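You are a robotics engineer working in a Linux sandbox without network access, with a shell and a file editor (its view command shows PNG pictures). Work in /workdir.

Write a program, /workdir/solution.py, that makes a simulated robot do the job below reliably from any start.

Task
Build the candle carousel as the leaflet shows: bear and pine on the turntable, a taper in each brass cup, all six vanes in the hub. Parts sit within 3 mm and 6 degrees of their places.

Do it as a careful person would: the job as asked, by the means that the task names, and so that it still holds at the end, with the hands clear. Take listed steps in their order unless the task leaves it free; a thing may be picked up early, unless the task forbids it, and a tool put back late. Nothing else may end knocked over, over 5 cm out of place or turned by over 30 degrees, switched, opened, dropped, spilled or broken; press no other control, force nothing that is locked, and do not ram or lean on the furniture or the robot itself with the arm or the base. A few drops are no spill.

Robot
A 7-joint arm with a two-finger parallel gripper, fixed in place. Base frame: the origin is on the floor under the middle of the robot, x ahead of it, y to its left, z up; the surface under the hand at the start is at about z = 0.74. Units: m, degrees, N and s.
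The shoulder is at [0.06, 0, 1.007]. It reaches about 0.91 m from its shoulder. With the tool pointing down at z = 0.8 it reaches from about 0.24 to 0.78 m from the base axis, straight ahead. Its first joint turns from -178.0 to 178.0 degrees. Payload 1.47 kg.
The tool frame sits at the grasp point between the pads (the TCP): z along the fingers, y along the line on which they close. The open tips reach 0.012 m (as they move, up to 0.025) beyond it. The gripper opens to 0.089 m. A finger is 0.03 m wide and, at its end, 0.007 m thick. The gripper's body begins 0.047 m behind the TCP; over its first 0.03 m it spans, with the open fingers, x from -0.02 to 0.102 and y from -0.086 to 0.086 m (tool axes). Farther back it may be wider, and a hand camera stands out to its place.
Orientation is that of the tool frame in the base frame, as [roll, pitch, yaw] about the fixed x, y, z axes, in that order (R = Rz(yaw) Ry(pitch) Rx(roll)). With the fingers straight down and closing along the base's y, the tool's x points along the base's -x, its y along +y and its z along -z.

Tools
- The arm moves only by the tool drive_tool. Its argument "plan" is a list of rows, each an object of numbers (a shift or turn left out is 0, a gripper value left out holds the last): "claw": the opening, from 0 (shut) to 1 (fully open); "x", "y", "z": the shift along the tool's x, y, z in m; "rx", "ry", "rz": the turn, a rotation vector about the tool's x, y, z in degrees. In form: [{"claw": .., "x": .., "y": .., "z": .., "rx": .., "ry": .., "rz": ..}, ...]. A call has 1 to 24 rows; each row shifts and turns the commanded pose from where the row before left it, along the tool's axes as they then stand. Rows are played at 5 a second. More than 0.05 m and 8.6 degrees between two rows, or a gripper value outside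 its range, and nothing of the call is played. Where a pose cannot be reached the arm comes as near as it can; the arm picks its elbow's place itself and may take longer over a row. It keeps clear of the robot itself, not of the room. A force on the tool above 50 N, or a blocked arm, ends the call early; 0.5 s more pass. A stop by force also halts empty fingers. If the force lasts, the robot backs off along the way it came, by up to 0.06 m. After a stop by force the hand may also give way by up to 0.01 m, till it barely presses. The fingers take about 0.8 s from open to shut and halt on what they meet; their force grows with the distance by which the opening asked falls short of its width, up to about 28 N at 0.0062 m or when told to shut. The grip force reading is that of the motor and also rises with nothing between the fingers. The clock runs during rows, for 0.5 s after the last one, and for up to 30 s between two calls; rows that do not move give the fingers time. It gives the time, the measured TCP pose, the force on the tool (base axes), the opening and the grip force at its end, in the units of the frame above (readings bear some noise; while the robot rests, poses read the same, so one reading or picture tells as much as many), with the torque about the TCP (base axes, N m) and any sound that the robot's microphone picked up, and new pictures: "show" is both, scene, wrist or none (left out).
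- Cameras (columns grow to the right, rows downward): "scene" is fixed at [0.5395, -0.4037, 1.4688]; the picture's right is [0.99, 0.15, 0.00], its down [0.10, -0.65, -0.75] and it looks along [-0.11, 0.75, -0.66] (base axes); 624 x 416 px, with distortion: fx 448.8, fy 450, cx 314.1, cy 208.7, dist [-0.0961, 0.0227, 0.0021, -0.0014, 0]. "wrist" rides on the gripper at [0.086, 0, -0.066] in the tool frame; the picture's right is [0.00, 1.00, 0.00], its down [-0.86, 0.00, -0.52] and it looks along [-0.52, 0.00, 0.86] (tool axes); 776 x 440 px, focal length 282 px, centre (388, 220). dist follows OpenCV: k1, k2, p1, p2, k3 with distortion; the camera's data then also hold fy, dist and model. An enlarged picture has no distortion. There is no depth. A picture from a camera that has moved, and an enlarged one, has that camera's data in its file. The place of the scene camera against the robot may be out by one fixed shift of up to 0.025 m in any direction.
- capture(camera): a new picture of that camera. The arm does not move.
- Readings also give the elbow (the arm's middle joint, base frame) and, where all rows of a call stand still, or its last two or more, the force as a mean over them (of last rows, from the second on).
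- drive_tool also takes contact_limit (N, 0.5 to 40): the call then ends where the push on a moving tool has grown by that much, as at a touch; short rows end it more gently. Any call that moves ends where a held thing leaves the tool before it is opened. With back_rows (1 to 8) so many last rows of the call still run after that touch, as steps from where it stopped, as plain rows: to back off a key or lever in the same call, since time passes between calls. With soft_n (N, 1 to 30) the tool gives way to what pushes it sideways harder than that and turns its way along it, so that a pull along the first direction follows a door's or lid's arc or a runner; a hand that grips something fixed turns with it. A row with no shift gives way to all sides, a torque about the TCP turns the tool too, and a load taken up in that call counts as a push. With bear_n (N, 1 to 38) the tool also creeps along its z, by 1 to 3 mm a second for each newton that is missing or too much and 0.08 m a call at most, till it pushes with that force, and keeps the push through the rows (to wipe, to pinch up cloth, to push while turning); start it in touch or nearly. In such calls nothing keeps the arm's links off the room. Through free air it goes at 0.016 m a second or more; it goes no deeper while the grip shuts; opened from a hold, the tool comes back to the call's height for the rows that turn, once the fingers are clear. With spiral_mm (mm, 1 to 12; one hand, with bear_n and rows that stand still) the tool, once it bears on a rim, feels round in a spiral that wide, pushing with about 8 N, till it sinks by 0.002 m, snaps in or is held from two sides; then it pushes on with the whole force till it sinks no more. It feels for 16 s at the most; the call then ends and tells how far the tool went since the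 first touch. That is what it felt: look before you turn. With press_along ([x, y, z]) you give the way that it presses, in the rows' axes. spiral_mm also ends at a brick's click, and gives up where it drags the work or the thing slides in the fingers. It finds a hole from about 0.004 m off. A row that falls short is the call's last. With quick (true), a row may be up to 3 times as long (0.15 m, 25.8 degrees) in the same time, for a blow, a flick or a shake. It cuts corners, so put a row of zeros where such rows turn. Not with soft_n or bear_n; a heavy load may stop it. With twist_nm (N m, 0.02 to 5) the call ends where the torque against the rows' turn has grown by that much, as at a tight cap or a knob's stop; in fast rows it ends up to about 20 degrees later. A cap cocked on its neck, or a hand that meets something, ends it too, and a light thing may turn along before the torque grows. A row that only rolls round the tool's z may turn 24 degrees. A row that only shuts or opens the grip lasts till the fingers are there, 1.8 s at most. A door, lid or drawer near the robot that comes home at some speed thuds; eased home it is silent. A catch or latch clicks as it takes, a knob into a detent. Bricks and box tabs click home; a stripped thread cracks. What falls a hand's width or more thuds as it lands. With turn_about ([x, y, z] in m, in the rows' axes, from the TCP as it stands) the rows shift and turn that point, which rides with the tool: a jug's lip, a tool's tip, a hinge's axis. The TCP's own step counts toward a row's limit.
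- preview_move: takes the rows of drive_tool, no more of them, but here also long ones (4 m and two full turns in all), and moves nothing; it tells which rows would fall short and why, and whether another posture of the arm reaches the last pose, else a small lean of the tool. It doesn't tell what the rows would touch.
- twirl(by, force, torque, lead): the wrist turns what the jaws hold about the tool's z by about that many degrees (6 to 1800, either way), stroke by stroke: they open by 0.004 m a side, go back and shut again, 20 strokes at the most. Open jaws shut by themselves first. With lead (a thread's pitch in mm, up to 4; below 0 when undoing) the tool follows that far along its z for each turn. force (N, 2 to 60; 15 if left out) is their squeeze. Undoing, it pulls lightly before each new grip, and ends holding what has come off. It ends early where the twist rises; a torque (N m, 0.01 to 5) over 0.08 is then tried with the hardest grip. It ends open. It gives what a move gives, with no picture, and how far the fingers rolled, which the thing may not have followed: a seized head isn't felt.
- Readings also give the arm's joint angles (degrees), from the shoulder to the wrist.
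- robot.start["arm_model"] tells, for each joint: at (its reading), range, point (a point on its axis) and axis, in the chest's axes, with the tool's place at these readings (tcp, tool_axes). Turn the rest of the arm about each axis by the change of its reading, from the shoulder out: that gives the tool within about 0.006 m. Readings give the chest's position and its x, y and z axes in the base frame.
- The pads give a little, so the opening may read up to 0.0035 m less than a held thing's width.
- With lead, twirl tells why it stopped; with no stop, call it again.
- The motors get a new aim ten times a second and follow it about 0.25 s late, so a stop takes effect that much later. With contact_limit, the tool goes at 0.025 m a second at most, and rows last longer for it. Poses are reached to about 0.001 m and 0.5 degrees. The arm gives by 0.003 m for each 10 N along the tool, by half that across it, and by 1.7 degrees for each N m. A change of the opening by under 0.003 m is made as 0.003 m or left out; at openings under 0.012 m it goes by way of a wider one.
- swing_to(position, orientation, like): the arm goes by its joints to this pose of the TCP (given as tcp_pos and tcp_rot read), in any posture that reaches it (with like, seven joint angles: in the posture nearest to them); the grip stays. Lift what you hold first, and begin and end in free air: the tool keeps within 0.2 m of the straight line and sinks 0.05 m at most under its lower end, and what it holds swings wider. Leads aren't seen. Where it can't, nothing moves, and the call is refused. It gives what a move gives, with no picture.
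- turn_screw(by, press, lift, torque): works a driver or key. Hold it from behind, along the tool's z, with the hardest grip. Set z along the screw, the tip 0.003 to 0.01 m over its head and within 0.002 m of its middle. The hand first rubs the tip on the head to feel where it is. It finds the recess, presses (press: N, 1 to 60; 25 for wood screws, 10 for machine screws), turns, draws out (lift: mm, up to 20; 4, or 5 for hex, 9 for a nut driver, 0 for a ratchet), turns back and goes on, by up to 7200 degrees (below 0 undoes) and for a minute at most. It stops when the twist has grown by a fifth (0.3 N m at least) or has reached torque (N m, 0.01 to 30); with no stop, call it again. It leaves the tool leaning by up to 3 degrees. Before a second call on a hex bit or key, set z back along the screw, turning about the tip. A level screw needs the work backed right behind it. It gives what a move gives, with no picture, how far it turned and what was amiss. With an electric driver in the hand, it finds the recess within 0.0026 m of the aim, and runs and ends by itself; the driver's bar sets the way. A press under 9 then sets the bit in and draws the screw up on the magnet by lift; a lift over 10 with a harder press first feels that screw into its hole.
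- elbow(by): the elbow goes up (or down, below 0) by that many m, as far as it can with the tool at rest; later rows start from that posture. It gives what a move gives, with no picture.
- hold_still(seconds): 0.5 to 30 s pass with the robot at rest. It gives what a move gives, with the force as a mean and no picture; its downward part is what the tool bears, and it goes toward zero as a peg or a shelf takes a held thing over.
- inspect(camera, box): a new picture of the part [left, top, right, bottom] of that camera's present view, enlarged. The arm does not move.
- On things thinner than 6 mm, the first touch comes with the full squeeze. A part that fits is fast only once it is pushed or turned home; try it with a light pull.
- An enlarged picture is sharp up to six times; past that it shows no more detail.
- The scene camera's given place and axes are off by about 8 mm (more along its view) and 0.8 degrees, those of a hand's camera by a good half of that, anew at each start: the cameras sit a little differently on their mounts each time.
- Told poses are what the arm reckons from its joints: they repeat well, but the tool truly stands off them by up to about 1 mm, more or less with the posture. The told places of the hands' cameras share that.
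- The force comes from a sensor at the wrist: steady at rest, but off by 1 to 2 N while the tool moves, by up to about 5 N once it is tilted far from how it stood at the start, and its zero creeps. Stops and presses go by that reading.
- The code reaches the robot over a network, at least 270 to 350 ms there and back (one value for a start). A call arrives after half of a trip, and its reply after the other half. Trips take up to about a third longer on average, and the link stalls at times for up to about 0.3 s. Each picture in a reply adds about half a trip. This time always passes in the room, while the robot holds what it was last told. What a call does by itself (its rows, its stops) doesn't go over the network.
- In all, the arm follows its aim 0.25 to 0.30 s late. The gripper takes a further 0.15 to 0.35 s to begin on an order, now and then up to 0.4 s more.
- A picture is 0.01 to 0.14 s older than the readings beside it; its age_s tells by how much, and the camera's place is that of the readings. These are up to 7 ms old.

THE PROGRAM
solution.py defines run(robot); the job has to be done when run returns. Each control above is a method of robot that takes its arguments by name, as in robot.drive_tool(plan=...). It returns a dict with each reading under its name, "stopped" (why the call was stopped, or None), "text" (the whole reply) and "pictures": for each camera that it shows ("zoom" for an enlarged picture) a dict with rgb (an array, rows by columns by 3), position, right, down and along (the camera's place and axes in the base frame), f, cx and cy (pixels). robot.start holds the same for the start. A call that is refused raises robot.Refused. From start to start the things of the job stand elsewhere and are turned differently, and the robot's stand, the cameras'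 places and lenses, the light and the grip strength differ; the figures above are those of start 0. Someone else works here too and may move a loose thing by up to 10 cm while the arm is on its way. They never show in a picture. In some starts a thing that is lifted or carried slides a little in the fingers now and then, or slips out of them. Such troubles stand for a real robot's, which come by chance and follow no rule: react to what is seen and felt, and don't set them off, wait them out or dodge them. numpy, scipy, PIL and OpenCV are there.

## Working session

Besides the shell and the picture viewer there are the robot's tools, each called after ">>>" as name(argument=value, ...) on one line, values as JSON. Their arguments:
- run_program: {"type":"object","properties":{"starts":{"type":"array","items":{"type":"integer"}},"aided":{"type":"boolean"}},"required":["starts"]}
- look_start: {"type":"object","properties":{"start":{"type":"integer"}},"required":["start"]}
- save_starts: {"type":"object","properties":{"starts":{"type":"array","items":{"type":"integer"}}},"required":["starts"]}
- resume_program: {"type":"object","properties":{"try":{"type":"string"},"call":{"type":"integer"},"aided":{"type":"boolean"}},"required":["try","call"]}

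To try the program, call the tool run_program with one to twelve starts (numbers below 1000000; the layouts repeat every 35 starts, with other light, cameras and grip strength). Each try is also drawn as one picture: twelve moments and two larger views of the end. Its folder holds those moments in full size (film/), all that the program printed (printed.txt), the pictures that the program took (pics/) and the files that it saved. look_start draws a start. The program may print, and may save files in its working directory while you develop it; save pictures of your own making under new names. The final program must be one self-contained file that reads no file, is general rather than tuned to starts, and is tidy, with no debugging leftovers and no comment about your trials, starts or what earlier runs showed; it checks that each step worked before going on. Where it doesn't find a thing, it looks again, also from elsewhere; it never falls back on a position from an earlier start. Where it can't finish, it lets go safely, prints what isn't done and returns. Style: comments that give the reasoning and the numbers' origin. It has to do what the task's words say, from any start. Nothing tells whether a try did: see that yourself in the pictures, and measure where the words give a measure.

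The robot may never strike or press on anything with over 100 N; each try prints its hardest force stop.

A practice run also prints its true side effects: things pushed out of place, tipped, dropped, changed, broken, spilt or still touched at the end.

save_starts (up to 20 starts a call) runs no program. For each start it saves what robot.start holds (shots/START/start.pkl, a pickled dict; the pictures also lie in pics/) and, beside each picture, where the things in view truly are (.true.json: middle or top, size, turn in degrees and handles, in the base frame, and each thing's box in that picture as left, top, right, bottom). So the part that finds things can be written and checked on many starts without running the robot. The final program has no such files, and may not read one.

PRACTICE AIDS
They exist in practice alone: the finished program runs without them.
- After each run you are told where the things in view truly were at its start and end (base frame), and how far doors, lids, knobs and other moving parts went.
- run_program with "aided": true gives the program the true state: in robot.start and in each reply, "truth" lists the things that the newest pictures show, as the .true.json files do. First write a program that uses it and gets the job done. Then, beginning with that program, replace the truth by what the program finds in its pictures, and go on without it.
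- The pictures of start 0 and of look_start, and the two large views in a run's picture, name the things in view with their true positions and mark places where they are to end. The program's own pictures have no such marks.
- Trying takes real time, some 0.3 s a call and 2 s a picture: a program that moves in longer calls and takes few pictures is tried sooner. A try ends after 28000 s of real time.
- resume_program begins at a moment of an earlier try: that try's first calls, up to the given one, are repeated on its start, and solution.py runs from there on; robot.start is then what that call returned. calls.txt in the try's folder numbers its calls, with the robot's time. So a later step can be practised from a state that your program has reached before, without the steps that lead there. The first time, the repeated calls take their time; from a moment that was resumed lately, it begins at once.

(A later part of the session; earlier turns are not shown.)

```bash
cd /workdir && cat src/70_planning.py
```

```text
# ---------------------------------------------------------------------------
# Grasps, and room for the hand
# ---------------------------------------------------------------------------

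GAP = 4 * MM        # between an open pad and the part: the looks are good to about 1 mm
STANDOFF = 45 * MM  # how far the hand stands back from a grasp, along its fingers
DETOUR = 8          # the cost of putting a part down and taking it anew; a roomy plan costs 1 or 2
# Added to the hand's boxes when planning; the fingers are measured closely, the body roughly.
PADDING = MM * np.array([0, 0.5, 1.5, 2, 2, 2, 5, 6, 6, 6, 10])[:, None, None] * [[-1], [1]]

# tool is the tool's pose in the part's frame, and hold the same once the pads have shut; a grasp
# that is not firm only serves to move a part to where it can be taken better.
Grasp = collections.namedtuple("Grasp", "tool hold width cost firm")
DOWNWARD = rot("x", 180)
FLANKS = {BEAR: (-2, 0, 33), PINE: (0, 0, 34)}  # the middle of each figure's flat sides (mm)


def padded_boxes(opening):
    boxes = hand_boxes(opening)
    return np.where(boxes == 0, 0, boxes + PADDING)


def pinches(centre, frames, width, pitches, depths, sides=(0,), cost=0.0, firm=True):
    """Grasps that close along each frame's y on a point of the part (mm).

    The fingers come along the frame's z, pitched about y. depths tell how far their tips go
    past the point, the best first, and sides how far it lies off the middle of the pads.
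    """
    for frame, pitch, depth, side in itertools.product(frames, pitches, depths, sides):
        tool = (shift(*np.array(centre) * MM) @ frame @ rot("y", pitch)
                @ shift(side * MM, 0, depth * MM - fingertip(width * MM)))
        yield Grasp(tool, tool, width * MM, cost + 0.08 * (depths[0] - depth) + 0.04 * abs(side), firm)


def both_ways(frame=DOWNWARD):
    return [frame, frame @ rot("z", 180)]


def fan(*angles):
    return sorted({sign * angle for angle in angles for sign in (1, -1)}, key=abs)


def vane_grasps():
    rolls = fan(0, 8, 16, 24, 32, 44, 56, 66, 80, 90, 100, 120, 135, 150, 165) + [180]
    # With the peg towards the camera, it and its socket are seen as it goes in.
    for frame, cost in zip(both_ways(), (2.5, 0.0)):
        for roll, x, depth in itertools.product(rolls, (20, 24, 14), (3.5, 2, 0.5)):
            # The pads turn the shank flat from 10 degrees off; beyond, it jams on its corners.
            across, along = np.abs(rot("x", roll)[1:3, 1:3])
            width, corner = across @ (7.8, 12), abs(along @ (3.9, -6))
            askew = np.sqrt(abs(wrap(roll, 90)) / 4) + 1.5 * (abs(roll) > 45) + abs(20 - x) / 30
            # A tip that stops short of its corner squeezes the shank out. Sight, told pose and dead
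            # band may take 1 mm each off the depth, so it is to pass the corner by 4.5 mm.
            shallow = 0.08 * (3.5 - depth) + 0.8 * max(0, 4.5 - corner - depth)
            for grasp in pinches((x, 0, 6), [rot("x", roll) @ frame], width, fan(0, 8, 16, 28, 42),
                                 (depth,), cost=cost + askew + shallow, firm=abs(roll) < 10):
                yield grasp._replace(hold=rolled(-roll * grasp.firm) @ grasp.tool)
    yield from pinches((0, 0, -7.5), both_ways(rot("z", 90)), 8, fan(0, 20, 40, 60), (5, 2),
                       (0, 7, -7), cost=3, firm=False)


def squared(tool, opening):
    """The hold on a vane's shank once the pads have shut. The opening tells whether they have turned
    it flat on its sides (7.8 mm) or on its top and bottom (11.7 mm)."""
    roll = wrap(np.degrees(np.arctan2(tool[2, 1], tool[1, 1])), 180)
    if opening < 8.5 * MM:
        return rolled(-roll) @ tool
    return rolled(np.copysign(90, roll) - roll) @ tool if opening < 12.2 * MM and abs(roll) > 50 else tool


def upright_grasps(kind):
    around, sides = [spin @ DOWNWARD for spin in spins(20, 360)], (0, 7, -7)
    if kind is TURNTABLE:
        yield from pinches((0, 0, 143), around, 10, fan(0, 15, 30, 45), (6.5, 3), sides)
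        yield from pinches((0, 0, 95), around, 18, fan(50, 65, 80), (10,), cost=1)
    elif kind in (BEAR, PINE):
        # At a far ring, little lies between too upright to clear the shaft and too flat to be reached.
        yield from pinches(FLANKS[kind], both_ways(), 8, fan(0, 15, 30, 33, 40, 50, 60), (10, 5),
                           fan(0, 7, 10))
        # Far out the fingers have to lean outward, whichever way the figure faces.
        yield from (grasp._replace(cost=grasp.cost + 6) for grasp in fallen_grasps(kind))
    elif kind is TAPER:
        yield from pinches((0, 0, 60), around, 18, fan(0, 15, 30, 45, 60), (10, 5))
    else:
        yield from pinches((0, 0, 10), around, 56.4, fan(0, 15, 30, 45, 55, 65), (7, 3), sides)


def fallen_grasps(kind):
    """Grasps about whose closing line a fallen part can be turned up again; a figure is taken by
    its widest points, or by its flanks if it stands on edge. So near the table, tilted pads can only
    use a corner."""
    around = [spin @ DOWNWARD for spin in spins(15, 360)]
    edgewise = both_ways(rot("z", 90) @ DOWNWARD)
    centre, frames, width = {TURNTABLE: ((0, 0, 80), around, 18), TAPER: ((0, 0, 60), around, 18),
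                             BEAR: ((3.7, 0, 29), edgewise, 45.6), PINE: ((0, 0, 18.5), edgewise, 38),
                             HUB: ((0, 0, 9), around, 56.4)}[kind]
    # Far out the fingers lean outward, so from beyond its foot if that points to the robot.
    pitches = fan(*range(30, {HUB: 181, BEAR: 181, PINE: 151}.get(kind, 106), 15))
    yield from pinches(centre, frames, width, pitches, (6, 2), (0, 10, -10), firm=kind is TAPER)
    if kind is TAPER:
        # It rolls till it meets something, which may leave only one of its ends free.
        for height in (12, 36, 70):
            yield from pinches((0, 0, height), around, 18, fan(70, 90, 110, 130), (6, 2), (0, 10, -10), 1, False)
    if kind in (BEAR, PINE):
        yield from pinches(FLANKS[kind], both_ways(), 8, pitches, (8, 3), (0, 10, -10), firm=False)
        # Lying crosswise far out, it can only be fetched nearer, by the rim of its foot.
        rim = [frame for roll in fan(90) for frame in both_ways(rot("x", roll))]
        yield from pinches((0, 0, 5), rim, 10, fan(0, 15, 30, 45), (-6, -8), (0, 8, -8), 4, firm=False)


def opened(grasp):
    return grasp.width + 2 * GAP


def hover_over(tool):
    """Where the hand waits for a last look: back along its fingers, and above the part."""
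    return shift(z=0.02) @ tool @ shift(z=-STANDOFF)


def raised(rise, outward):
    """A shift up a part's way: straight for the 30 mm near its seat, and from there 25 mm outward,
    which keeps the hand off the turntable's shaft and collar."""
    return shift(*(rise * UP + outward * np.clip((rise - 0.03) / 2, 0, 0.025)))


@functools.lru_cache(None)
def grasps_of(kind, fallen=False):
    """The grasps in which the hand meets the part with its pads alone."""
    def blindness(grasp):
        """From 0 to 1 as the camera sees less than a fifth of the part's lowest 12 mm."""
        foot = some(kind.shape.cloud[kind.shape.cloud[:, 2] < kind.nose[2] + 12 * MM], 80)
        bodies = [(kind.shape, np.eye(4)), (hand_shape(round(grasp.width / MM)), grasp.tool)]
        return max(0, 1 - 5 * (~hidden(foot, (grasp.tool @ MOUNT)[:3, 3], bodies)).mean())

    def fits(grasp):
        points = apply(inv(grasp.tool), kind.shape.cloud)
        points = points[points[:, 2] < 0.03]
        return (box_clearance(hand_boxes(grasp.width + 2.4 * MM), points).min() > 0.6 * MM
                and box_clearance(padded_boxes(opened(grasp))[2:], points).min() > 2 * MM)
    grasps = vane_grasps() if kind is VANE else fallen_grasps(kind) if fallen else upright_grasps(kind)
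    return [grasp._replace(cost=grasp.cost + (4 * blindness(grasp) if grasp.firm else 0))
            for grasp in grasps if fits(grasp)]


def tightness(room):
    """The cost of having so little room; under 1 mm is too little."""
    return 6 * max(0, 1 - room / (6 * MM)) ** 2 if room >= MM else np.inf


def over_table(grasps, T):
    """For a part at T: the grasps that leave the hand room above the table, and what that costs."""
    lows = [apply(T @ grasp.tool, box_corners(padded_boxes(opened(grasp))))[..., 2].min() for grasp in grasps]
    return [(grasp, tightness(low - TABLE)) for grasp, low in zip(grasps, lows) if low - TABLE >= MM]


def landings(kind, grasp):
    """The best ways to set a part so held on a level surface: (cost, side, pose over the origin).

    Its usual side is best. To keep the hand off the surface, the part may be let go leaning
    so far that it still falls onto that side, or from up to 12 mm."""
    hand, ways = apply(grasp.tool, box_corners(padded_boxes(opened(grasp))).reshape(-1, 3)), []
    for (side, rest), angle in itertools.product(enumerate(kind.rests), range(0, kind.slack + 1, 9)):
        T = pose(turn(unit(np.cross((rest @ grasp.tool)[:3, 2], -UP)) * np.radians(angle))) @ rest
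        lowest, upward = (apply(T, kind.shape.corners)[:, 2].min(), (T @ grasp.tool)[2, 2])
        drop = max(0, lowest - apply(T, hand)[:, 2].min() + 3 * MM)
        if drop < 12 * MM:
            cost = 2 * DETOUR * kind.flips[side] + angle / 15 + drop / (3 * MM) + 2 * (1 + upward)
            ways.append((cost, side, shift(*-apply(T, kind.shape.centre)[:2], drop - lowest) @ T))
    return sorted(ways, key=lambda way: way[0])[:2]


class Space:
    """The room that the table and the things on it leave; never told as more than 40 mm.
    `swept` is the same less all that the hub's vanes may spin through."""

    def __init__(self, scene, *but, disc=()):
        clouds = [thing.cloud for thing in scene.things if thing not in but]
        self.cloud = np.vstack([*clouds, *disc, scene.strangers, [(0, 0, 0)]])
        self.tree = cKDTree(self.cloud)
        self.swept = Space(scene, *but, disc=scene.disc()) if not disc and scene.disc() else self

    def for_hand(self, tool, opening):
        boxes, room = padded_boxes(opening), 0.04
        points = (self.cloud - tool[:3, 3]) @ tool[:3, :3]
        points = points[(points[:, 2] < 0.07) & (np.abs(points[:, 1]) < 0.13)
                        & (np.abs(points[:, 0] - 0.03) < 0.13)]
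        # A thinned cloud narrows the search down to the points that can be the nearest.
        for stride, slack in ((16, 0.012), (1, 0)):
            if len(points):
                distance = box_clearance(boxes, points[::stride])
                room = min(room, distance.min())
                points = points[np.repeat(distance < room + slack + 0.02, stride)[:len(points)]]
        return min(room, apply(tool, box_corners(boxes))[..., 2].min() - TABLE)

    def for_points(self, points, radius=0.0):
        distance = self.tree.query(points, distance_upper_bound=radius + 0.04)[0].min()
        return min(distance - radius, points[:, 2].min() - radius - TABLE, 0.04)

    def for_grasp(self, tool, grasp, rise, outward):
        """The least room as the open hand comes or goes along its fingers, and as the shut one
        comes from above or goes up."""
        moves = [(tool @ shift(z=-back), opened(grasp)) for back in (0, 0.012, 0.027, STANDOFF)]
        moves += [(hover_over(tool), opened(grasp))]
        moves += [(raised(up, outward) @ tool, grasp.width) for up in np.arange(0, rise + 0.01, 0.018)]
        room = 1.0
        for T, opening in moves:
            room = min(room, self.for_hand(T, opening))
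            if room < 0:
                break
        return room

    def roofs(self, tool, grasp):
        """Whether anything may come to bar the straight way up from a grasp."""
        return any(self.swept.for_hand(shift(z=up) @ hover_over(tool), grasp.width) < 5 * MM
                   for up in (0, 0.06, 0.12))


# ---------------------------------------------------------------------------
# Choosing grasps, view points and ways
# ---------------------------------------------------------------------------

def posture_cost(joints, room):
    """Low for postures well within the joints' ranges, with elbow and forearm upright."""
    cost = 3 * np.clip(1 - room / 20, 0, 1) ** 2 + 0.3 * (joints[:, 2] ** 2 + joints[:, 4] ** 2)
    return np.where(room < 3, np.inf, cost)


def cheapest(costs, extra, patience):
    """The index for which costs + extra(index) is least, or None, and that sum. extra is never
    below 0 and takes long to work out, so the search ends once little is left to gain."""
    choice, least = None, np.inf
    for count, index in enumerate(np.argsort(costs)[:patience]):
        if costs[index] + count / 200 >= least:
            break
        total = costs[index] + extra(index)
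        if total < least:
            choice, least = index, total
    return choice, least


def lift_height(part):
    """Enough to draw a part out of whatever holds it, and to clear the low things around."""
    return 0.04 + part.kind.entry * (not part.standing)


# Where a part is to go: its pose, how far above that the way down has to be free, what the
# choice costs and, unless it is the bare table: the (parent, seat), the part's spin in the seat,
# and the direction away from the shaft.
Goal = collections.namedtuple("Goal", "pose rise cost home spin outward", defaults=(None, None, 0))
Plan = collections.namedtuple("Plan", "cost grasp goal")
NO_PLAN = Plan(np.inf, None, None)
# How far (m) the farthest point of hand or load moves for a radian of each joint.
SWEEP = np.array([0.75, 0.75, 0.5, 0.55, 0.3, 0.35, 0.15])


class Planner:
    def __init__(self, arm, scene):
        self.arm, self.chain, self.scene = arm, arm.chain, scene
        self.shunned = []   # tool poses at which something went wrong
        self.jams = []      # (place, direction) of pushes that were blocked
        self.dead_ends = 0  # how many times in a row no way was found

    @contextlib.contextmanager
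    def attempt(self, tool):
        """If what is done at this tool pose meets a setback, later plans prefer other poses."""
        try:
            yield
        except Setback:
            self.shunned.append(tool)
            raise

    def bearing(self, point):
        """Azimuth and distance of a point from the shoulder."""
        x, y = point[:2] - self.chain.shoulder[:2]
        return np.degrees(np.arctan2(y, x)), np.hypot(x, y)

    def postures(self, tools):
        """Joints and costs for tool poses; fingers that point up or into the table are out."""
        joints, costs = np.zeros((len(tools), 7)), np.full(len(tools), np.inf)
        worth = (tools[:, 2, 2] < -0.1) & (tools[:, 2, 3] > TABLE - 0.02)
        if worth.any():
            joints[worth], room = self.chain.inverse(tools[worth])
            costs[worth] = posture_cost(joints[worth], room) + 0.5 * (1 + tools[worth, 2, 2])
        for T in self.shunned:
            # Within 30 mm and 25 degrees; a turn's matrix has the trace 1 + 2 cos(angle).
            costs += 3 * ((np.linalg.norm(tools[:, :3, 3] - T[:3, 3], axis=1) < 0.03)
< truncated lines 289-395 >
..., :2]).query(places)[0], -beyond(self.scene.outline, places))
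        free -= np.linalg.norm((part.kind.shape.corners - part.kind.shape.centre)[:, :2], axis=1).max()
        worth = np.minimum(free, 0.07) - 2 * (reach - 0.45) ** 2
        worth[(free < 0.02) | (reach < 0.3) | (reach > 0.68)] = -np.inf
        spots = []
        while len(spots) < count and worth.max() > -np.inf:
            spots.append((places[worth.argmax()], 20 * (0.07 - worth.max())))
            worth[np.linalg.norm(places - spots[-1][0], axis=1) < 0.08] = -np.inf
        return spots

    def table_spots(self, part, side, onward):
        """(frame, cost) on the bare table. Best are those that leave a part on this side turned so
        that the arm can take it from there with the onward grasp."""
        kind, rest, space = part.kind, part.kind.rests[side], Space(self.scene, part)
        rest = shift(*-apply(rest, kind.shape.centre)[:2]) @ rest
        spots = [(shift(*place, TABLE) @ spin, cost) for place, cost in self.free_spots(part)
                 for spin in spins(30, 360)]
        tools = np.reshape([frame @ rest @ onward.tool for frame, _ in spots], (-1, 4, 4))
        later = [min(cost + self.station_cost(space, tool, joints, onward, 0.05), 10)
                 for tool, joints, cost in zip(tools, *self.postures(tools))]
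        # To put it back as it lies would gain nothing.
        return [(frame, cost + min(more - min(later), 8) + 8 * alike(kind, frame @ rest, part.pose, 0.03, 20))
                for (frame, cost), more in zip(spots, later)]

    def table_goals(self, part, grasp, spots):
        ways = landings(part.kind, grasp)
        if part is self.arm.load:
            # As a last resort it is put down as it hangs, with the fingers just clear of the table.
            hand = apply(self.arm.pose, box_corners(padded_boxes(opened(grasp))))
            lowest = min(hand[..., 2].min() - 3 * MM, part.corners[:, 2].min())
            ways.append((40, 0, shift(*-part.centre[:2], -lowest) @ part.pose))
        return [Goal(frame @ T, 0.05, cost + spot_cost)
                for cost, side, T in ways for frame, spot_cost in spots(side)]

    def strokes(self, part):
        """Shifts along the table that bring a part into the open and run it into nothing, the best
        first. Open is 30 mm from other things, away from the carousel and the table's edges."""
        space, points = Space(self.scene, part), some(part.cloud, 200)

        def crowding(offset):
            centre = part.centre + offset
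            return (np.clip(1 - space.tree.query(points + offset)[0] / 0.03, 0, 1).mean()
                    + 5 * max(0, 0.19 - np.linalg.norm((centre - self.scene.one(BASE).centre)[:2]))
                    + 5 * max(0, beyond(self.scene.outline, centre) + 0.06)
                    + 5 * max(0, abs(self.bearing(centre)[1] - 0.5) - 0.2))

        def depth(offset):
            return max(0, *(-shape.clearance(apply(inv(T), points + offset)).min()
                            for shape, T in self.scene.bodies(part)))

        def cost(offset):
            # A round part that lies would roll away from a push across its axis.
            rolling = abs(np.cross(part.pose[:3, 2], unit(offset))[2]) * (part.kind in (TAPER, HUB))
            jammed = sum(np.linalg.norm(place - part.centre) < 0.02 and direction @ unit(offset) > 0.8
                         for place, direction in self.jams)
            return crowding(offset) + np.linalg.norm(offset) + rolling + jammed

        offsets = [offset for length in (0.03, 0.055, 0.08) for offset in level(circle(length, 72), 0)]
        present, leeway = crowding(0), depth(0) + 1.5 * MM
        for offset in sorted(offsets, key=cost):
            if crowding(offset) < present and all(depth(share * offset) < leeway
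                                                  for share in (1, 0.75, 0.5, 0.3, 0.15)):
                yield offset

    def push_start(self, part, stroke):
        """A tool pose with the shut fingertips just behind a part, in line with its centre of mass and
        with room all along the stroke; None if there is none."""
        space, points, boxes = Space(self.scene, part), some(part.cloud, 300), hand_boxes(0)
        middle, ahead = apply(part.pose, part.kind.shape.mass_centre)[:2], unit(stroke)
        leans = [spin @ rot("y", tilt) @ inv(spin) for spin in spins(45, 360) for tilt in (20, 40)]
        tools, awkward = [], []
        for leaning, spin, height in itertools.product([np.eye(4), *leans], spins(45, 360), (4, 9, 15)):
            T = leaning @ rot("z", np.degrees(np.arctan2(ahead[1], ahead[0]))) @ spin @ DOWNWARD
            tips = apply(T, box_corners(boxes[:1]).reshape(-1, 3))
            lowest = tips[tips[:, 2] < tips[:, 2].min() + 2 * MM].mean(0)
            tools.append(shift(*np.r_[middle, points[:, 2].min() + height * MM] - lowest) @ T)
            # Low down and with a flat side of the tips, the push is least likely to tip or turn it.
            awkward.append(lean(leaning) / 20 + height / 10 + abs(wrap(heading(spin), 90)) / 45)

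        @functools.lru_cache(None)
        def backed(index):
            """The pose drawn back till it is 5 mm clear of the part, if it meets the part at all."""
            poses = [shift(*-back * ahead) @ tools[index] for back in np.arange(0.12, 0, -3 * MM)]
            rooms = np.array([box_clearance(boxes[:3], apply(inv(T), points)).min() for T in poses])
            near = np.argmax(rooms < 5 * MM)
            return poses[near - 1] if near and rooms[near:near + 5].min() < -MM else None

        def extra(index):
            if backed(index) is None:
                return np.inf
            way = [shift(*share * stroke + up * UP) @ backed(index) for share, up
                   in ((0, 0), (0.25, 0), (0.5, 0), (0.75, 0), (1, 0), (0, 0.025), (0, 0.05), (1, 0.05))]
            room = min(space.for_hand(T, 0) for T in way)
            if room < MM:
                return np.inf
            postures, reach = self.reach(way, way[0])
            if space.for_points(self.chain.link_spheres(postures).reshape(-1, 3), 0.06) < 0.01:
                return np.inf
            return tightness(room) / 2 + posture_cost(postures, reach).max()

        index, _ = cheapest(self.postures(np.array(tools))[1] + awkward, extra, len(tools))
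        return None if index is None else backed(index)

    def view_point(self, points, things, distance, earlier, turned=False):
        """A tool pose from which the camera sees the points (of these things) from
        a new side or, with turned, with the hand turned anew."""
        centre, tools, sights = (points.min(0) + points.max(0)) / 2, [], []
        rays = unit(np.array([(0, 0, 1), (0, -0.4, 1), (0.45, -0.2, 1), (-0.45, -0.2, 1)]))
        for yaw, tilt, ray, back in itertools.product(range(-150, 151, 30), (-10, 10, 30, 50), rays,
                                                      (distance, distance + 0.08)):
            T = pointing_down(self.bearing(centre)[0] + yaw, tilt)
            sights.append((T @ MOUNT)[:3, :3] @ ray)
            tools.append(shift(*(centre - back * sights[-1] - (T @ MOUNT)[:3, 3])) @ T)
        tools, sights = np.array(tools), np.array(sights)
        joints, costs = self.postures(tools)
        costs += 0.3 * np.abs(joints - self.arm.joints).max(1) + 2.5 * (1 + sights[:, 2])
        costs[1::2] += 1
        for view in earlier:
            apart = np.arccos(np.clip(sights @ unit(centre - view.camera[:3, 3]), -1, 1))
            costs += 3 * np.clip(1 - apart / np.radians(40), 0, 1)
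            costs += 4 * turned * np.clip(tools[:, :3, 0] @ view.tool[:3, 0], 0, 1)
        space, bodies, load = Space(self.scene).swept, self.scene.bodies(*things), self.arm.load
        probes, hand = some(points, 30), hand_shape(round(self.arm.opening / MM))

        def extra(index):
            tool = tools[index]
            if self.room_at(space, joints[index:index + 1])[0] < 0.035:
                return np.inf
            own = [(hand, tool)] + ([(load.kind.shape, tool @ load.local)] if load else [])
            return 4 * hidden(probes, (tool @ MOUNT)[:3, 3], bodies + own).mean()

        index, _ = cheapest(costs, extra, 300)
        if index is None:
            raise OutOfSight("there is no place to look from")
        return tools[index]

    def room_at(self, space, joints):
        """The room for hand, forearm and load in each posture."""
        rooms, load = [], self.arm.load
        for tool, links in zip(self.chain.forward(joints)[0], self.chain.link_spheres(joints)):
            rooms.append(min(space.for_hand(tool, self.arm.opening), space.for_points(links, 0.06)))
            if load:
                points = apply(tool @ load.local, some(load.kind.shape.cloud, 300))
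                rooms[-1] = min(rooms[-1], space.for_points(points))
        return np.array(rooms)

    def above(self, joints, height, aside=(0, 0)):
        """A posture with the tool shifted aside and raised to that height, if it is lower: nearly so
        where the reach allows that, else by leaning the whole arm back at the shoulder."""
        tool = shift(*aside) @ self.chain.forward(joints[None])[0][0]
        if height < tool[2, 3] + 0.01:
            return []
        outward = unit((tool[:3, 3] - self.chain.shoulder) * (1, 1, 0))
        found, room = self.chain.inverse([shift(*(out * outward + (height - tool[2, 3]) * UP)) @ tool
                                          for out in (0, -0.03, 0.03, -0.06, 0.06)], joints)
        leaning = np.tile(joints, (60, 1))
        leaning[:, 1] = np.linspace(joints[1], self.chain.limits[1, 0], 60)
        leaning = leaning[self.chain.forward(leaning)[0][:, 2, 3] > height]
        return [*found[room > 1], *leaning][:1]

    def safe_height(self, start, end):
        """The tool's height for passing over all that someone might have pushed into its way."""
        track, load = self.chain.forward(np.linspace(start, end, 12))[0], self.arm.load
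        own = box_corners(hand_boxes(self.arm.opening)).reshape(-1, 3)
        own = np.r_[own, apply(load.local, load.kind.shape.corners)] if load else own
        # Within 0.2 m of the track: 0.1 for the push and 0.1 for the hand.
        near = cKDTree(track[:, :2, 3])
        tops = [thing.corners[:, 2].max() for thing in self.scene.things
                if thing.kind is not LEAFLET and near.query(thing.corners[:, :2])[0].min() < 0.2]
        return max(tops, default=TABLE) - (track[:, 2, :3] @ own.T).min() + 0.025

    def squeeze(self, way, space):
        """From 0 where a way keeps the room wanted, 30 mm and less near its ends, to 1 where it
        keeps only half of that."""
        steps = np.vstack([way[0]] + [np.linspace(a, b, 2 + int((np.abs(b - a) * SWEEP).max() / 0.02))[1:]
                                      for a, b in zip(way, way[1:])])
        track, rooms = self.chain.forward(steps)[0][:, :3, 3], self.room_at(space, steps)
        away, ends = np.linalg.norm(track[:, None] - track[[0, -1]], axis=2), rooms[[0, -1]]
        wanted = np.minimum((ends - 0.3 * np.abs(ends) + 0.1 * away).min(1), 0.03)
        return max(0, ((wanted - rooms) / (np.maximum(wanted / 2, 0) + MM)).max())

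    def roomiest(self, ways, space):
        """The first of these ways that has its room, else the least squeezed, else None. If that
        can be, it also keeps clear of wherever the hub's vanes may spin."""
        best, least = None, np.inf
        for way in ways:
            squeeze = self.squeeze(way, space)
            if squeeze < 1 and space.swept is not space:
                squeeze = (squeeze + min(self.squeeze(way, space.swept), 1)) / 2
            if squeeze < min(least, 1):
                best, least = way, squeeze
            if least < 0.05:
                break
        return best

    def ways_up(self, joints, height):
        """Ways from a posture to that height: straight up, or first aside from under the carousel."""
        tool, edges = self.chain.forward(joints[None])[0][0], self.scene.outline
        # Rows that pass a wrist flip swing the elbow far aside; the arm then rises as it stands.
        if abs(joints[2]) > np.radians(40) and height > tool[2, 3]:
            steps = [joints]
            for T in between(tool, shift(z=height - tool[2, 3]) @ tool):
                steps.append(self.chain.inverse(T, steps[-1], upright=False)[0][0])
            yield steps
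        # A part that slips bounces by about half of its fall, so it rises to 0.15 m within the table.
        too_near = np.clip(edges @ (*tool[:2, 3], 1) + 0.15, 0, 0.12) if self.arm.load else np.zeros(4)
        if too_near.any():
            yield [joints, *self.above(joints, height, -too_near @ edges[:, :2])]
        yield [joints, *self.above(joints, height)]
        for base in self.scene.all(BASE):
            away = unit((tool[:3, 3] - base.centre) * (1, 1, 0))
            aside = [shift(*apply(rot("z", angle), length * away)) @ tool
                     for length in (0.05, 0.1, 0.15) for angle in fan(0, 55)]
            steps, room = self.chain.inverse(aside, joints)
            yield from ([joints, step, *self.above(step, height)] for step in steps[room > 1])

    def route(self, joints):
        """Postures to swing through, if any: the lowest way up, over and down that is safe. Low, since
        a part that slips falls least."""
        space, safe = Space(self.scene), self.safe_height(self.arm.joints, joints)

        def up(end, height):
            return self.roomiest((way for way in self.ways_up(end, height)
                                  if self.chain.forward(way[-1][None])[0][0, 2, 3] > height - 0.02),
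                                 space) or [end]

        way = self.roomiest((up(self.arm.joints, safe + more) + up(joints, safe + more)[::-1]
                             for more in (0, 0.05, 0.1, 0.16, 0.24, -0.06, -0.12)), space) or []
        return [q for a, b in zip(way, way[1:]) for q in self.chain.swings(a, b)]

    def reach(self, tools, station=None):
        """Postures for tool poses and their room; near a station, in the posture planned for it."""
        return self.chain.inverse(tools, None if station is None else self.chain.inverse(station)[0])

    def travel(self, goal, station=None):
        (joints,), (room,) = self.reach(goal, station)
        if room < 0:
            raise Setback("the place is out of reach")
        route = self.route(joints)
        self.dead_ends = 0 if route else self.dead_ends + 1
        if not route:
            # If no place at all can be got to, the hand feels its way up to plan from there.
            if self.dead_ends > 2 and self.arm.aim[2, 3] < 1.05:
                self.arm.move(shift(z=0.04) @ self.arm.aim, 5 * MM, contact_limit=TOUCH)
            raise Setback("there is no free way for the arm")
        for q in route[:-1]:
            self.arm.swing(self.chain.forward(q[None])[0][0], q)
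        self.arm.swing(goal, joints)
```

```bash
cd /workdir && sed -n 285,398p src/70_planning.py
```

```text
            costs[worth] = posture_cost(joints[worth], room) + 0.5 * (1 + tools[worth, 2, 2])
        for T in self.shunned:
            # Within 30 mm and 25 degrees; a turn's matrix has the trace 1 + 2 cos(angle).
            costs += 3 * ((np.linalg.norm(tools[:, :3, 3] - T[:3, 3], axis=1) < 0.03)
                          & ((tools[:, :3, :3] * T[:3, :3]).sum((1, 2)) > 2.81))
        return joints, costs

    def station_cost(self, space, tool, joints, grasp, rise, outward=0):
        """The cost of tight room around a grasp, and of the reach to the ends of its ways."""
        # A part never sits in the fingers quite as planned; 1 mm of grace keeps its plan good.
        room = space.for_grasp(tool, grasp, rise, outward) + MM * bool(self.arm.load)
        if room < MM or space.for_points(self.chain.link_spheres(joints[None])[0], 0.06) < 0.01:
            return np.inf
        ends = [hover_over(tool)] + [raised(min(rise, up), outward) @ tool for up in (0.07, 0.11, 0.15)]
        costs = posture_cost(*self.chain.inverse(ends, joints))
        # Higher than 70 mm, the arm can go by its joints if it must.
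        return tightness(room) + 0.5 * max(*costs[:2], min(costs.max(), 8)) + 10 * space.roofs(tool, grasp)

    def transfer(self, part, choices, most=None, held=False):
        """The best of these (grasp, goals) to take the part with, and its best goal; only the `most`
        that promise best are tried. For a part that is held, only the goal's side counts."""
        space, grasps = Space(self.scene, part), [grasp for grasp, _ in choices]
        costs, held = np.array([grasp.cost for grasp in grasps]), held or part is self.arm.load
        if grasps and not held:
            taking, cost = self.postures(part.pose @ np.array([grasp.tool for grasp in grasps]))
            costs = costs + cost

        @functools.lru_cache(None)
        def take_cost(k):
            return 0 if held else self.station_cost(space, part.pose @ grasps[k].tool, taking[k],
                                                    grasps[k], lift_height(part))

        promise = costs + [min((goal.cost for goal in goals), default=np.inf) for _, goals in choices]
        tried = (k for k in np.argsort(promise)
                 if promise[k] < np.inf and not (most and take_cost(k) == np.inf))
        pairs = [(k, goal) for k in itertools.islice(tried, most) for goal in choices[k][1]]
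        if not pairs:
            return NO_PLAN
        puts = np.array([goal.pose @ (grasps[k].hold if goal.home else grasps[k].tool) for k, goal in pairs])
        putting, cost = self.postures(puts)

        def extra(index):
            k, goal = pairs[index]
            if take_cost(k) == np.inf:
                return np.inf
            return take_cost(k) + self.station_cost(space, puts[index], putting[index], grasps[k],
                                                    goal.rise, goal.outward)

        index, cost = cheapest(cost + [costs[k] + goal.cost for k, goal in pairs], extra, 6000)
        return NO_PLAN if index is None else Plan(cost, grasps[pairs[index][0]], pairs[index][1])

    def plan(self, part, to_seat=True):
        """Straight to a seat if that goes well, else to a place where the part is easier to take."""
        if part is self.arm.load:
            grasps = [Grasp(inv(part.local), inv(part.local), self.arm.opening, 0, part.firm)]
        else:
            grasps = [grasp for grasp, _ in over_table(grasps_of(part.kind, lean(part.pose) > 45), part.pose)]
            if part.kind is VANE and self.scene.host(part):
                # Pads that turn the shank flat would wedge the peg in its hole.
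                grasps = [grasp for grasp in grasps if abs(grasp.tool[2, 1]) < 0.05]
        seats = self.seat_goals(part.kind) if to_seat else []
        direct = self.transfer(part, [(grasp, seats) for grasp in grasps if grasp.firm])
        if direct.cost < DETOUR:
            return direct
        onward = functools.lru_cache(None)(lambda side: self.onward(part, side))
        spots = functools.lru_cache(None)(lambda side: self.table_spots(part, side, onward(side).grasp))
        relay = self.transfer(part, [(grasp, self.table_goals(part, grasp, spots)) for grasp in grasps], 80)
        # What is awkward about the seat itself will be just as awkward after the detour.
        relay = relay._replace(cost=relay.cost + DETOUR + min(onward(0).cost, 3 * DETOUR))
        return direct if direct.cost < relay.cost else relay

    def onward(self, part, side):
        """How a part on this side is best taken from the bare table: to its seat, or to a better side."""
        kind, rest = part.kind, shift(z=TABLE) @ part.kind.rests[side]
        grasps = [grasp._replace(cost=grasp.cost + cost)
                  for grasp, cost in over_table(grasps_of(kind, side > 0), rest)]
        if side:
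            best = min(grasps, key=lambda grasp: grasp.cost + (landings(kind, grasp) or [(99,)])[0][0])
            return NO_PLAN._replace(grasp=best)
        seats = self.seat_goals(kind)
        plan = self.transfer(part, [(grasp, seats) for grasp in grasps if grasp.firm], held=True)
        return plan._replace(grasp=plan.grasp or grasps[0])

    def seat_goals(self, kind):
        """The places that the next part of this kind may take, in each turn that it may have."""
        homes, base = self.scene.open_seats(kind), self.scene.one(BASE)
        if kind is VANE:
            # As in the leaflet: every other socket first, so that the hub stays in balance.
            threes = [[home for home in homes if any(home[1] is seat for seat in SOCKETS[k::2])]
                      for k in (0, 1)]
            homes = next((three for three in threes if 0 < len(three) < 3), homes)
        top = max(thing.corners[:, 2].max() for thing in self.scene.family(base))
        step, goals = 30 if kind in (TURNTABLE, TAPER) else kind.period, []
        for (parent, seat), spin in itertools.product(homes, spins(step, 360)):
            askew = wrap(heading(spin), 180) * (kind is TURNTABLE)
            if kind in PLAY:
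                # With its rings to the arm's left and right, the turntable offers both alike; turned
                # so, the hub has no socket straight away from the arm, where the wrist's range ends.
                spin = rot("z", self.bearing(base.centre)[0] + 90 - heading(parent.pose)) @ spin
            T = parent.pose @ seat @ spin
            rise = max(top - apply(T, kind.nose)[2], kind.entry) + 0.025
            outward = unit((T - parent.pose)[:3, 3] * (1, 1, 0)) * (kind in (BEAR, PINE, TAPER))
            goals.append(Goal(T, rise, (askew / 40) ** 2, (parent, seat), spin, outward))
        return goals

    def free_spots(self, part, count=4):
        """Places well within the table, at an easy reach and far from other things."""
        cloud = Space(self.scene, part).swept.cloud
        x, y = np.meshgrid(*2 * [np.arange(-0.7, 0.7, 0.02)])
        reach, places = np.hypot(x, y).ravel(), np.c_[x.ravel(), y.ravel()] + self.chain.shoulder[:2]
        free = np.minimum(cKDTree(cloud[:, :2]).query(places)[0], -beyond(self.scene.outline, places))
        free -= np.linalg.norm((part.kind.shape.corners - part.kind.shape.centre)[:, :2], axis=1).max()
        worth = np.minimum(free, 0.07) - 2 * (reach - 0.45) ** 2
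        worth[(free < 0.02) | (reach < 0.3) | (reach > 0.68)] = -np.inf
```

```bash
cd /workdir && cat src/90_builder.py
```

```text
# ---------------------------------------------------------------------------
# Building
# ---------------------------------------------------------------------------

# Where to try (mm, along and across the camera's line of sight) if a part lands on its seat's
# rim: the tightest fit, a figure's, has 1.3 mm of play, and a picture tells least along its sight.
TRIES = ((0, 0), (0, 0), (1.3, 0), (-1.3, 0), (0, 1.3), (0, -1.3), (2.6, 0), (-2.6, 0))
# Thirteen parts, some taken twice, and room for mishaps; so many rounds in vain end the work.
ROUNDS, PATIENCE = 80, 18
# Of the task's 6 degrees, 2 are kept for the error in measuring how a figure is turned.
CROOKED = 4


class Builder:
    def __init__(self, robot):
        self.arm, self.scene = Arm(robot), Scene()
        self.planner = Planner(self.arm, self.scene)
        self.lookout = Lookout(robot, self.planner)
        # A refused call, or a fit that has too little to go on, is a setback like any other.
        self.setbacks = (Setback, robot.Refused, ValueError)

    def build(self):
        """Work through the leaflet; after any setback, look at everything anew."""
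        known, idle = False, 0
        for _ in range(ROUNDS):
            idle += 1
            if idle > PATIENCE:
                return
            try:
                if self.arm.load:
                    self.deliver(to_seat=False)
                if not known:
                    self.survey()
                    known = True
                if self.scene.undone():
                    idle *= not self.advance(self.scene.undone()[0])
                    continue
                self.lookout.audit()
                if not self.scene.undone():
                    return
            except self.setbacks as setback:
                print(f"Setback: {setback}.")
                known = False

    def survey(self):
        self.rise()
        try:
            self.lookout.survey()
        except Setback:
            self.level_base()
            raise

    def level_base(self):
        """If the bare base has been left aslant, lift it by its pin and set it down flat."""
        arm, scene, base = self.arm, self.scene, self.scene.one(BASE)
        if base is None or scene.children(base):
            return
        self.planner.travel(self.planner.view_point(base.cloud, [base], 0.28, []))
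        if not scene.base_is_aslant(self.lookout.picture()):
            return
        # The pads cover the upper 34 mm of the pin; wide open, they forgive a poor aim.
        upright, wide = shift(z=0.07) @ pointing_down(self.planner.bearing(base.centre)[0]), 0.05

        def on_pin():
            return pose(turn(np.cross(UP, base.pose[:3, 2])), base.pose[:3, 3]) @ upright

        arm.grip(wide)
        self.planner.travel(hover_over(on_pin()), on_pin())
        if not scene.base_is_aslant(self.lookout.picture()):
            return
        arm.move(on_pin() @ shift(z=-STANDOFF))
        if not arm.move(on_pin(), 5 * MM, contact_limit=TOUCH):
            arm.grip(0)
        if 3 * MM < arm.opening < 8 * MM:
            home = base.pose if self.lookout.flat_base is None else self.lookout.flat_base
            back = rot("z", wrap(heading(home) - heading(base.pose), BASE.period))
            # Its weight of 7 N counts as a push while it is taken up.
            if not arm.move(shift(z=0.06) @ arm.aim, 5 * MM, contact_limit=5 * TOUCH):
                arm.move(shift(*home[:2, 3], TABLE + 0.05) @ back @ upright, 5 * MM, contact_limit=TOUCH)
            arm.move(shift(z=-0.065) @ arm.aim, 2.5 * MM, contact_limit=TOUCH)
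        arm.grip(wide)
        self.draw_back(arm.aim)

    def rise(self):
        """Lift the empty hand to the survey's height, in the upright posture that plans count on."""
        arm, chain = self.arm, self.arm.chain
        if not self.scene.things:
            arm.move(shift(z=max(0, 1.1 - arm.aim[2, 3])) @ arm.aim)
        azimuth = self.planner.bearing(arm.pose[:3, 3])[0]
        tool = (shift(*chain.shoulder[:2], 1.1) @ rot("z", azimuth) @ shift(0.45)
                @ pointing_down(np.clip(-np.degrees(arm.joints[6]), -120, 120)))
        if self.scene.things:
            self.planner.travel(tool)
        else:
            arm.swing(tool, chain.inverse(tool)[0][0])
        # Nearly shut, the fingers hide the least of the picture.
        arm.grip(0.02)

    def advance(self, kind):
        """Move one part for this step. Tells whether it is now built in."""
        part = self.choose(kind)
        views = self.lookout.study(part)
        if not part.parent:
            self.carry(part, views, to_seat=part.kind is kind)
        if part.parent and part.kind in (BEAR, PINE):
            self.true_up(part)
        return part.parent is not None

    def carry(self, part, views, to_seat):
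        """Take a part to its seat if that is asked and can be done, or else to a better place."""
        plan = self.planner.plan(part, to_seat)
        if plan.grasp is None:
            self.push(part, views)
            return
        tool = part.pose @ plan.grasp.tool
        with self.planner.attempt(tool):
            self.take(part, plan.grasp, views)
            self.deliver(to_seat)
        if plan.goal.home and not part.parent:
            self.planner.shunned += [tool, plan.goal.pose @ plan.grasp.hold]

    def true_up(self, figure):
        """A foot that brushes its ring spins the turntable under the figure, by 1.5 degrees for each
        millimetre. So measure its heading from close by, and set it in anew if that is poor."""
        for _ in range(2):
            views, parent, seat = self.lookout.study(figure), figure.parent, figure.seat
            if parent and figure.misfit(parent.pose @ seat)[1] < CROOKED:
                return
            figure.attach(None)
            if self.planner.plan(figure).grasp is None:
                figure.attach(parent, seat)
                return
            self.carry(figure, views, to_seat=True)
            if not figure.parent:
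                return

    def choose(self, kind):
        """The part of this kind that is easiest to take, or else another that is in its way."""
        parts = self.scene.loose(kind)
        if not parts:
            raise Setback(f"no loose {kind.name} is to be seen")
        free = [part for part in parts if not self.scene.lying_on(part)]
        plans, space = [self.planner.plan(part) for part in free], Space(self.scene, *free)
        # What the hub's vanes will come to hang over goes first.
        costs = [plan.cost - 100 * bool(plan.grasp and space.roofs(part.pose @ plan.grasp.tool, plan.grasp))
                 for part, plan in zip(free, plans)]
        if min(costs, default=np.inf) < np.inf:
            return free[np.argmin(costs)]
        # Clear away what lies on them, else draw one out from under it, else make room beside them.
        tree = cKDTree(np.vstack([part.cloud for part in parts]))
        near = [other for step in STEPS if step is not kind for other in self.scene.loose(step)
                if tree.query(other.cloud)[0].min() < 0.04]
        covers = [cover for part in parts for cover in self.scene.lying_on(part)]
        return next((part for part in covers + parts + near
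                     if self.planner.plan(part, to_seat=part.kind is kind).grasp),
                    min(covers + parts, key=lambda part: bool(self.scene.host(part))))

    def push(self, part, views):
        """Push a part that leaves the pads no room into the open, with the shut fingertips."""
        arm, name, before = self.arm, part.kind.name, part.centre
        strokes = [] if self.scene.host(part) else itertools.islice(self.planner.strokes(part), 0, 40, 3)
        for stroke in strokes:
            tool = self.planner.push_start(part, stroke)
            if tool is not None:
                break
        else:
            raise Setback(f"there is no way to take the {name}")
        arm.grip(0)
        with self.planner.attempt(tool):
            self.planner.travel(shift(z=0.05) @ tool, tool)
            views.append(self.lookout.picture(part.corners))
            if not self.lookout.confirm(part, views) or np.linalg.norm(part.centre - before) > 3 * MM:
                raise Setback(f"the {name} is not where it was")
            # The parts weigh under a newton, so anything that can be felt is a jam.
            blocked = (arm.move(tool, 5 * MM, contact_limit=TOUCH)
                       or arm.move(shift(*stroke) @ tool, 4 * MM, contact_limit=TOUCH))
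            arm.move(shift(*0.05 * UP - 3 * MM * unit(stroke)) @ arm.aim, 0.01)
            if blocked:
                self.planner.jams.append((before, unit(stroke)))
                raise Setback(f"the {name} cannot be pushed that way")
        part.put(shift(*stroke - 6 * MM * unit(stroke)) @ part.pose)

    def take(self, part, grasp, views):
        arm, name, planned = self.arm, part.kind.name, part.pose @ grasp.tool
        arm.grip(opened(grasp))
        self.planner.travel(hover_over(planned), planned)
        views.append(self.lookout.picture(part.corners))
        if not self.lookout.confirm(part, views) or gap(planned, part.pose @ grasp.tool)[0] > 6 * MM:
            raise Setback(f"the {name} is not where it was")
        tool = part.pose @ grasp.tool
        arm.move(tool @ shift(z=-STANDOFF))
        arm.move(tool, 5 * MM, contact_limit=1.5 * TOUCH)
        miss = (inv(arm.pose) @ tool)[:3, 3]
        if np.linalg.norm(miss) > 2.5 * MM:
            self.draw_back(tool)
            raise Setback(f"something was in the way to the {name}")
        arm.grip(0)
        if not 0.55 * grasp.width < arm.opening < grasp.width + 2.5 * MM:
            arm.grip(max(opened(grasp), arm.opening + GAP))
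            self.draw_back(tool)
            raise Setback(f"the fingers did not shut on the {name}")
        by_shank = part.kind is VANE and abs(grasp.tool[0, 1]) < 0.5
        hold = shift(miss[0], 0, miss[2]) @ inv(squared(grasp.tool, arm.opening) if by_shank else grasp.tool)
        self.lift(part, hold)
        # A vane only stays put in the fingers within about 11 degrees of flat on its shank.
        part.firm = grasp.firm and (part.kind is not VANE or abs(part.local[1, 1]) > 0.98)

    def lift(self, part, hold):
        """Lift a part that has just been gripped, and see that it alone has come up."""
        arm, host, rise = self.arm, self.scene.host(part), shift(z=lift_height(part))
        gripped = eased = arm.aim
        if host and part.kind is VANE:
            # Its blade's weight cocks the peg by 5 degrees; set upright, it slides out freely.
            peg = part.pose @ shift(z=-6 * MM)
            eased = peg @ rot("y", -4) @ inv(peg) @ gripped
        self.scene.things.remove(part)
        part.parent, part.local, part.firm = arm, hold, False
        arm.load, self.lookout.expected_hold = part, hold
        if not arm.follow([eased, *between(eased, rise @ eased, 5 * MM)], contact_limit=2.5 * TOUCH):
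            view = self.lookout.picture(part.corners)
            self.lookout.check_hold(view)
            if not (host and self.lookout.came_along(host, view, rise @ eased @ inv(gripped))):
                return
        arm.move(gripped, 3 * MM, contact_limit=TOUCH)
        self.let_go()
        raise Setback(f"the {part.kind.name} is caught on something")

    def draw_back(self, tool):
        """Back along the fingers and then up, as far as the arm reaches."""
        poses = np.array([*between(self.arm.aim, tool @ shift(z=-STANDOFF), 8 * MM), hover_over(tool)])
        self.arm.follow(poses[self.arm.chain.inverse(poses, self.arm.joints)[1] > -90])

    def let_go(self, parent=None, seat=None):
        part, self.arm.load = self.arm.load, None
        part.attach(parent, seat)
        self.scene.things.append(part)
        self.arm.grip(self.arm.opening + 2 * GAP)
        self.draw_back(self.arm.aim)

    def deliver(self, to_seat):
        """Bring the held part to a seat, planning anew whenever that has moved; else put it down."""
        part = self.arm.load
        for count in range(6):
            goal = self.planner.plan(part, to_seat and count < 5).goal
            if goal is None:
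                raise Setback(f"there is no place for the {part.kind.name}")
            tool = goal.pose @ inv(part.local)
            with self.planner.attempt(tool):
                if goal.home is None:
                    return self.put_down(tool, goal.rise)
                if self.approach(goal):
                    return self.insert(goal)
            if nearly(tool, self.over(goal, 0)):
                self.planner.shunned.append(tool)

    def put_down(self, tool, rise):
        part = self.arm.load
        self.planner.travel(shift(z=rise) @ tool, tool)
        self.arm.move(shift(z=-MM) @ tool, 2.5 * MM, contact_limit=TOUCH)
        self.let_go()
        # It now falls onto the side that is nearest to how it was held, keeping its heading.
        rest = max(part.kind.rests, key=lambda T: T[2, :3] @ part.pose[2, :3])
        rest = rot("z", heading(part.pose @ inv(rest))) @ rest
        part.put(shift(*(part.centre - apply(rest, part.kind.shape.centre))[:2], TABLE) @ rest)

    def place_of(self, goal):
        """The goal's pose as its parent now stands."""
        return goal.home[0].pose @ goal.home[1] @ goal.spin

    def over(self, goal, rise):
        """The tool pose that holds the part so high over its seat."""
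        place = self.place_of(goal)
        along_seat = min(rise, self.arm.load.kind.entry)
        return (raised(rise, goal.outward) @ shift(z=-along_seat) @ place @ shift(z=along_seat)
                @ inv(self.arm.load.local))

    def aim_at(self, goal, views):
        """Look at the part and its seat together. Tells whether both are still as planned."""
        part, parent = self.arm.load, goal.home[0]
        around = np.linalg.norm(parent.cloud - goal.pose[:3, 3], axis=1) < part.kind.shape.radius + 0.045
        views.append(self.lookout.picture(np.r_[part.corners, parent.cloud[around]]))
        before = self.over(goal, 0)
        self.lookout.check_hold(views[-1])
        return self.lookout.confirm(parent, views) and nearly(before, self.over(goal, 0))

    def approach(self, goal):
        """Come down over the seat in stages, with a look at each: someone may move the carousel.
        Tells whether the part now hangs just over its seat."""
        arm, low, planned = self.arm, self.arm.load.kind.entry + 0.01, self.over(goal, 0)
        rises = np.linspace(goal.rise, low, 2 + int((goal.rise - low) / 0.07))
        rises = rises[self.planner.reach([self.over(goal, rise) for rise in rises], planned)[1] > 1]
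        if not len(rises):
            return False
        high, views = self.over(goal, rises[0]), []
        self.planner.travel(high, planned)
        self.lookout.find_carousel(goal.home[0])
        if not nearly(planned, self.over(goal, 0)):
            return False
        if not nearly(high, arm.pose):
            self.planner.travel(high, planned)
        for rise in rises:
            blocked = rise < rises[0] and arm.move(self.over(goal, rise), 5 * MM, contact_limit=TOUCH)
            if blocked or not self.aim_at(goal, views):
                arm.move(high, 0.02)
                self.lookout.find_carousel(goal.home[0])
                return False
        return True

    def insert(self, goal):
        """Lower the part into its seat by touch, let go, and see that it sits there."""
        arm, part, (parent, seat) = self.arm, self.arm.load, goal.home
        entry, sight = part.kind.entry, rot("z", heading(arm.pose))
        for along, across in TRIES:
            aside = shift(*apply(sight, (along * MM, across * MM, 0)))
            arm.settle(aside @ self.over(goal, entry + 3 * MM))
            # Rows of 1.5 mm go at 7.5 mm/s; a stop comes 0.25 s late, which adds about 6 N.
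            down = (self.over(goal, -2 * MM) - self.over(goal, entry + 3 * MM))[:3, 3]
            arm.move(shift(*down) @ arm.aim, 1.5 * MM, contact_limit=TOUCH)
            # On the rim, the part would stand as high as its entry: 5.7 mm for a figure, more for others.
            if (inv(self.place_of(goal)) @ part.pose)[2, 3] < max(2.8 * MM, entry / 3):
                break
            arm.move(self.over(goal, entry + 0.01), 4 * MM)
            if not self.aim_at(goal, []):
                arm.move(shift(z=0.02) @ arm.aim, 0.01)
                raise Setback(f"the seat of the {part.kind.name} has moved")
        else:
            raise Setback(f"the {part.kind.name} does not go into its seat")
        part.put(self.place_of(goal))
        self.let_go(parent, seat)
        views = [self.lookout.picture(np.r_[part.corners, apply(part.pose, level(circle(0.045, 8), 0))])]
        self.scene.refit(parent, views)
        if self.scene.refit(part, views).support < 0.55 or not part.sits_in(parent, seat):
            self.lookout.study(part)

    def finish(self):
        """Leave the hand empty and clear of everything, and tell what is not done."""
        for step in (self.lower_load, self.rise):
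            try:
                step()
            except self.setbacks as setback:
                print(f"Setback: {setback}.")
        undone = [kind.name for kind in self.scene.undone()]
        print(f"Not built in: {', '.join(undone)}." if undone else "The carousel is built.")

    def lower_load(self):
        """Put a part that is still held on the table, or at least lower it onto what is below."""
        try:
            if self.arm.load:
                self.deliver(to_seat=False)
        finally:
            if self.arm.load:
                drop = self.arm.load.corners[:, 2].min() - TABLE
                self.arm.move(shift(z=-drop) @ self.arm.aim, 3 * MM, contact_limit=TOUCH)
                self.let_go()


def nearly(A, B):
    """Whether a tool pose is so near to another that the room planned for it still holds."""
    return bool(np.all(np.less(gap(A, B), (8 * MM, 8))))


def run(robot):
    builder = Builder(robot)
    builder.build()
    builder.finish()
```

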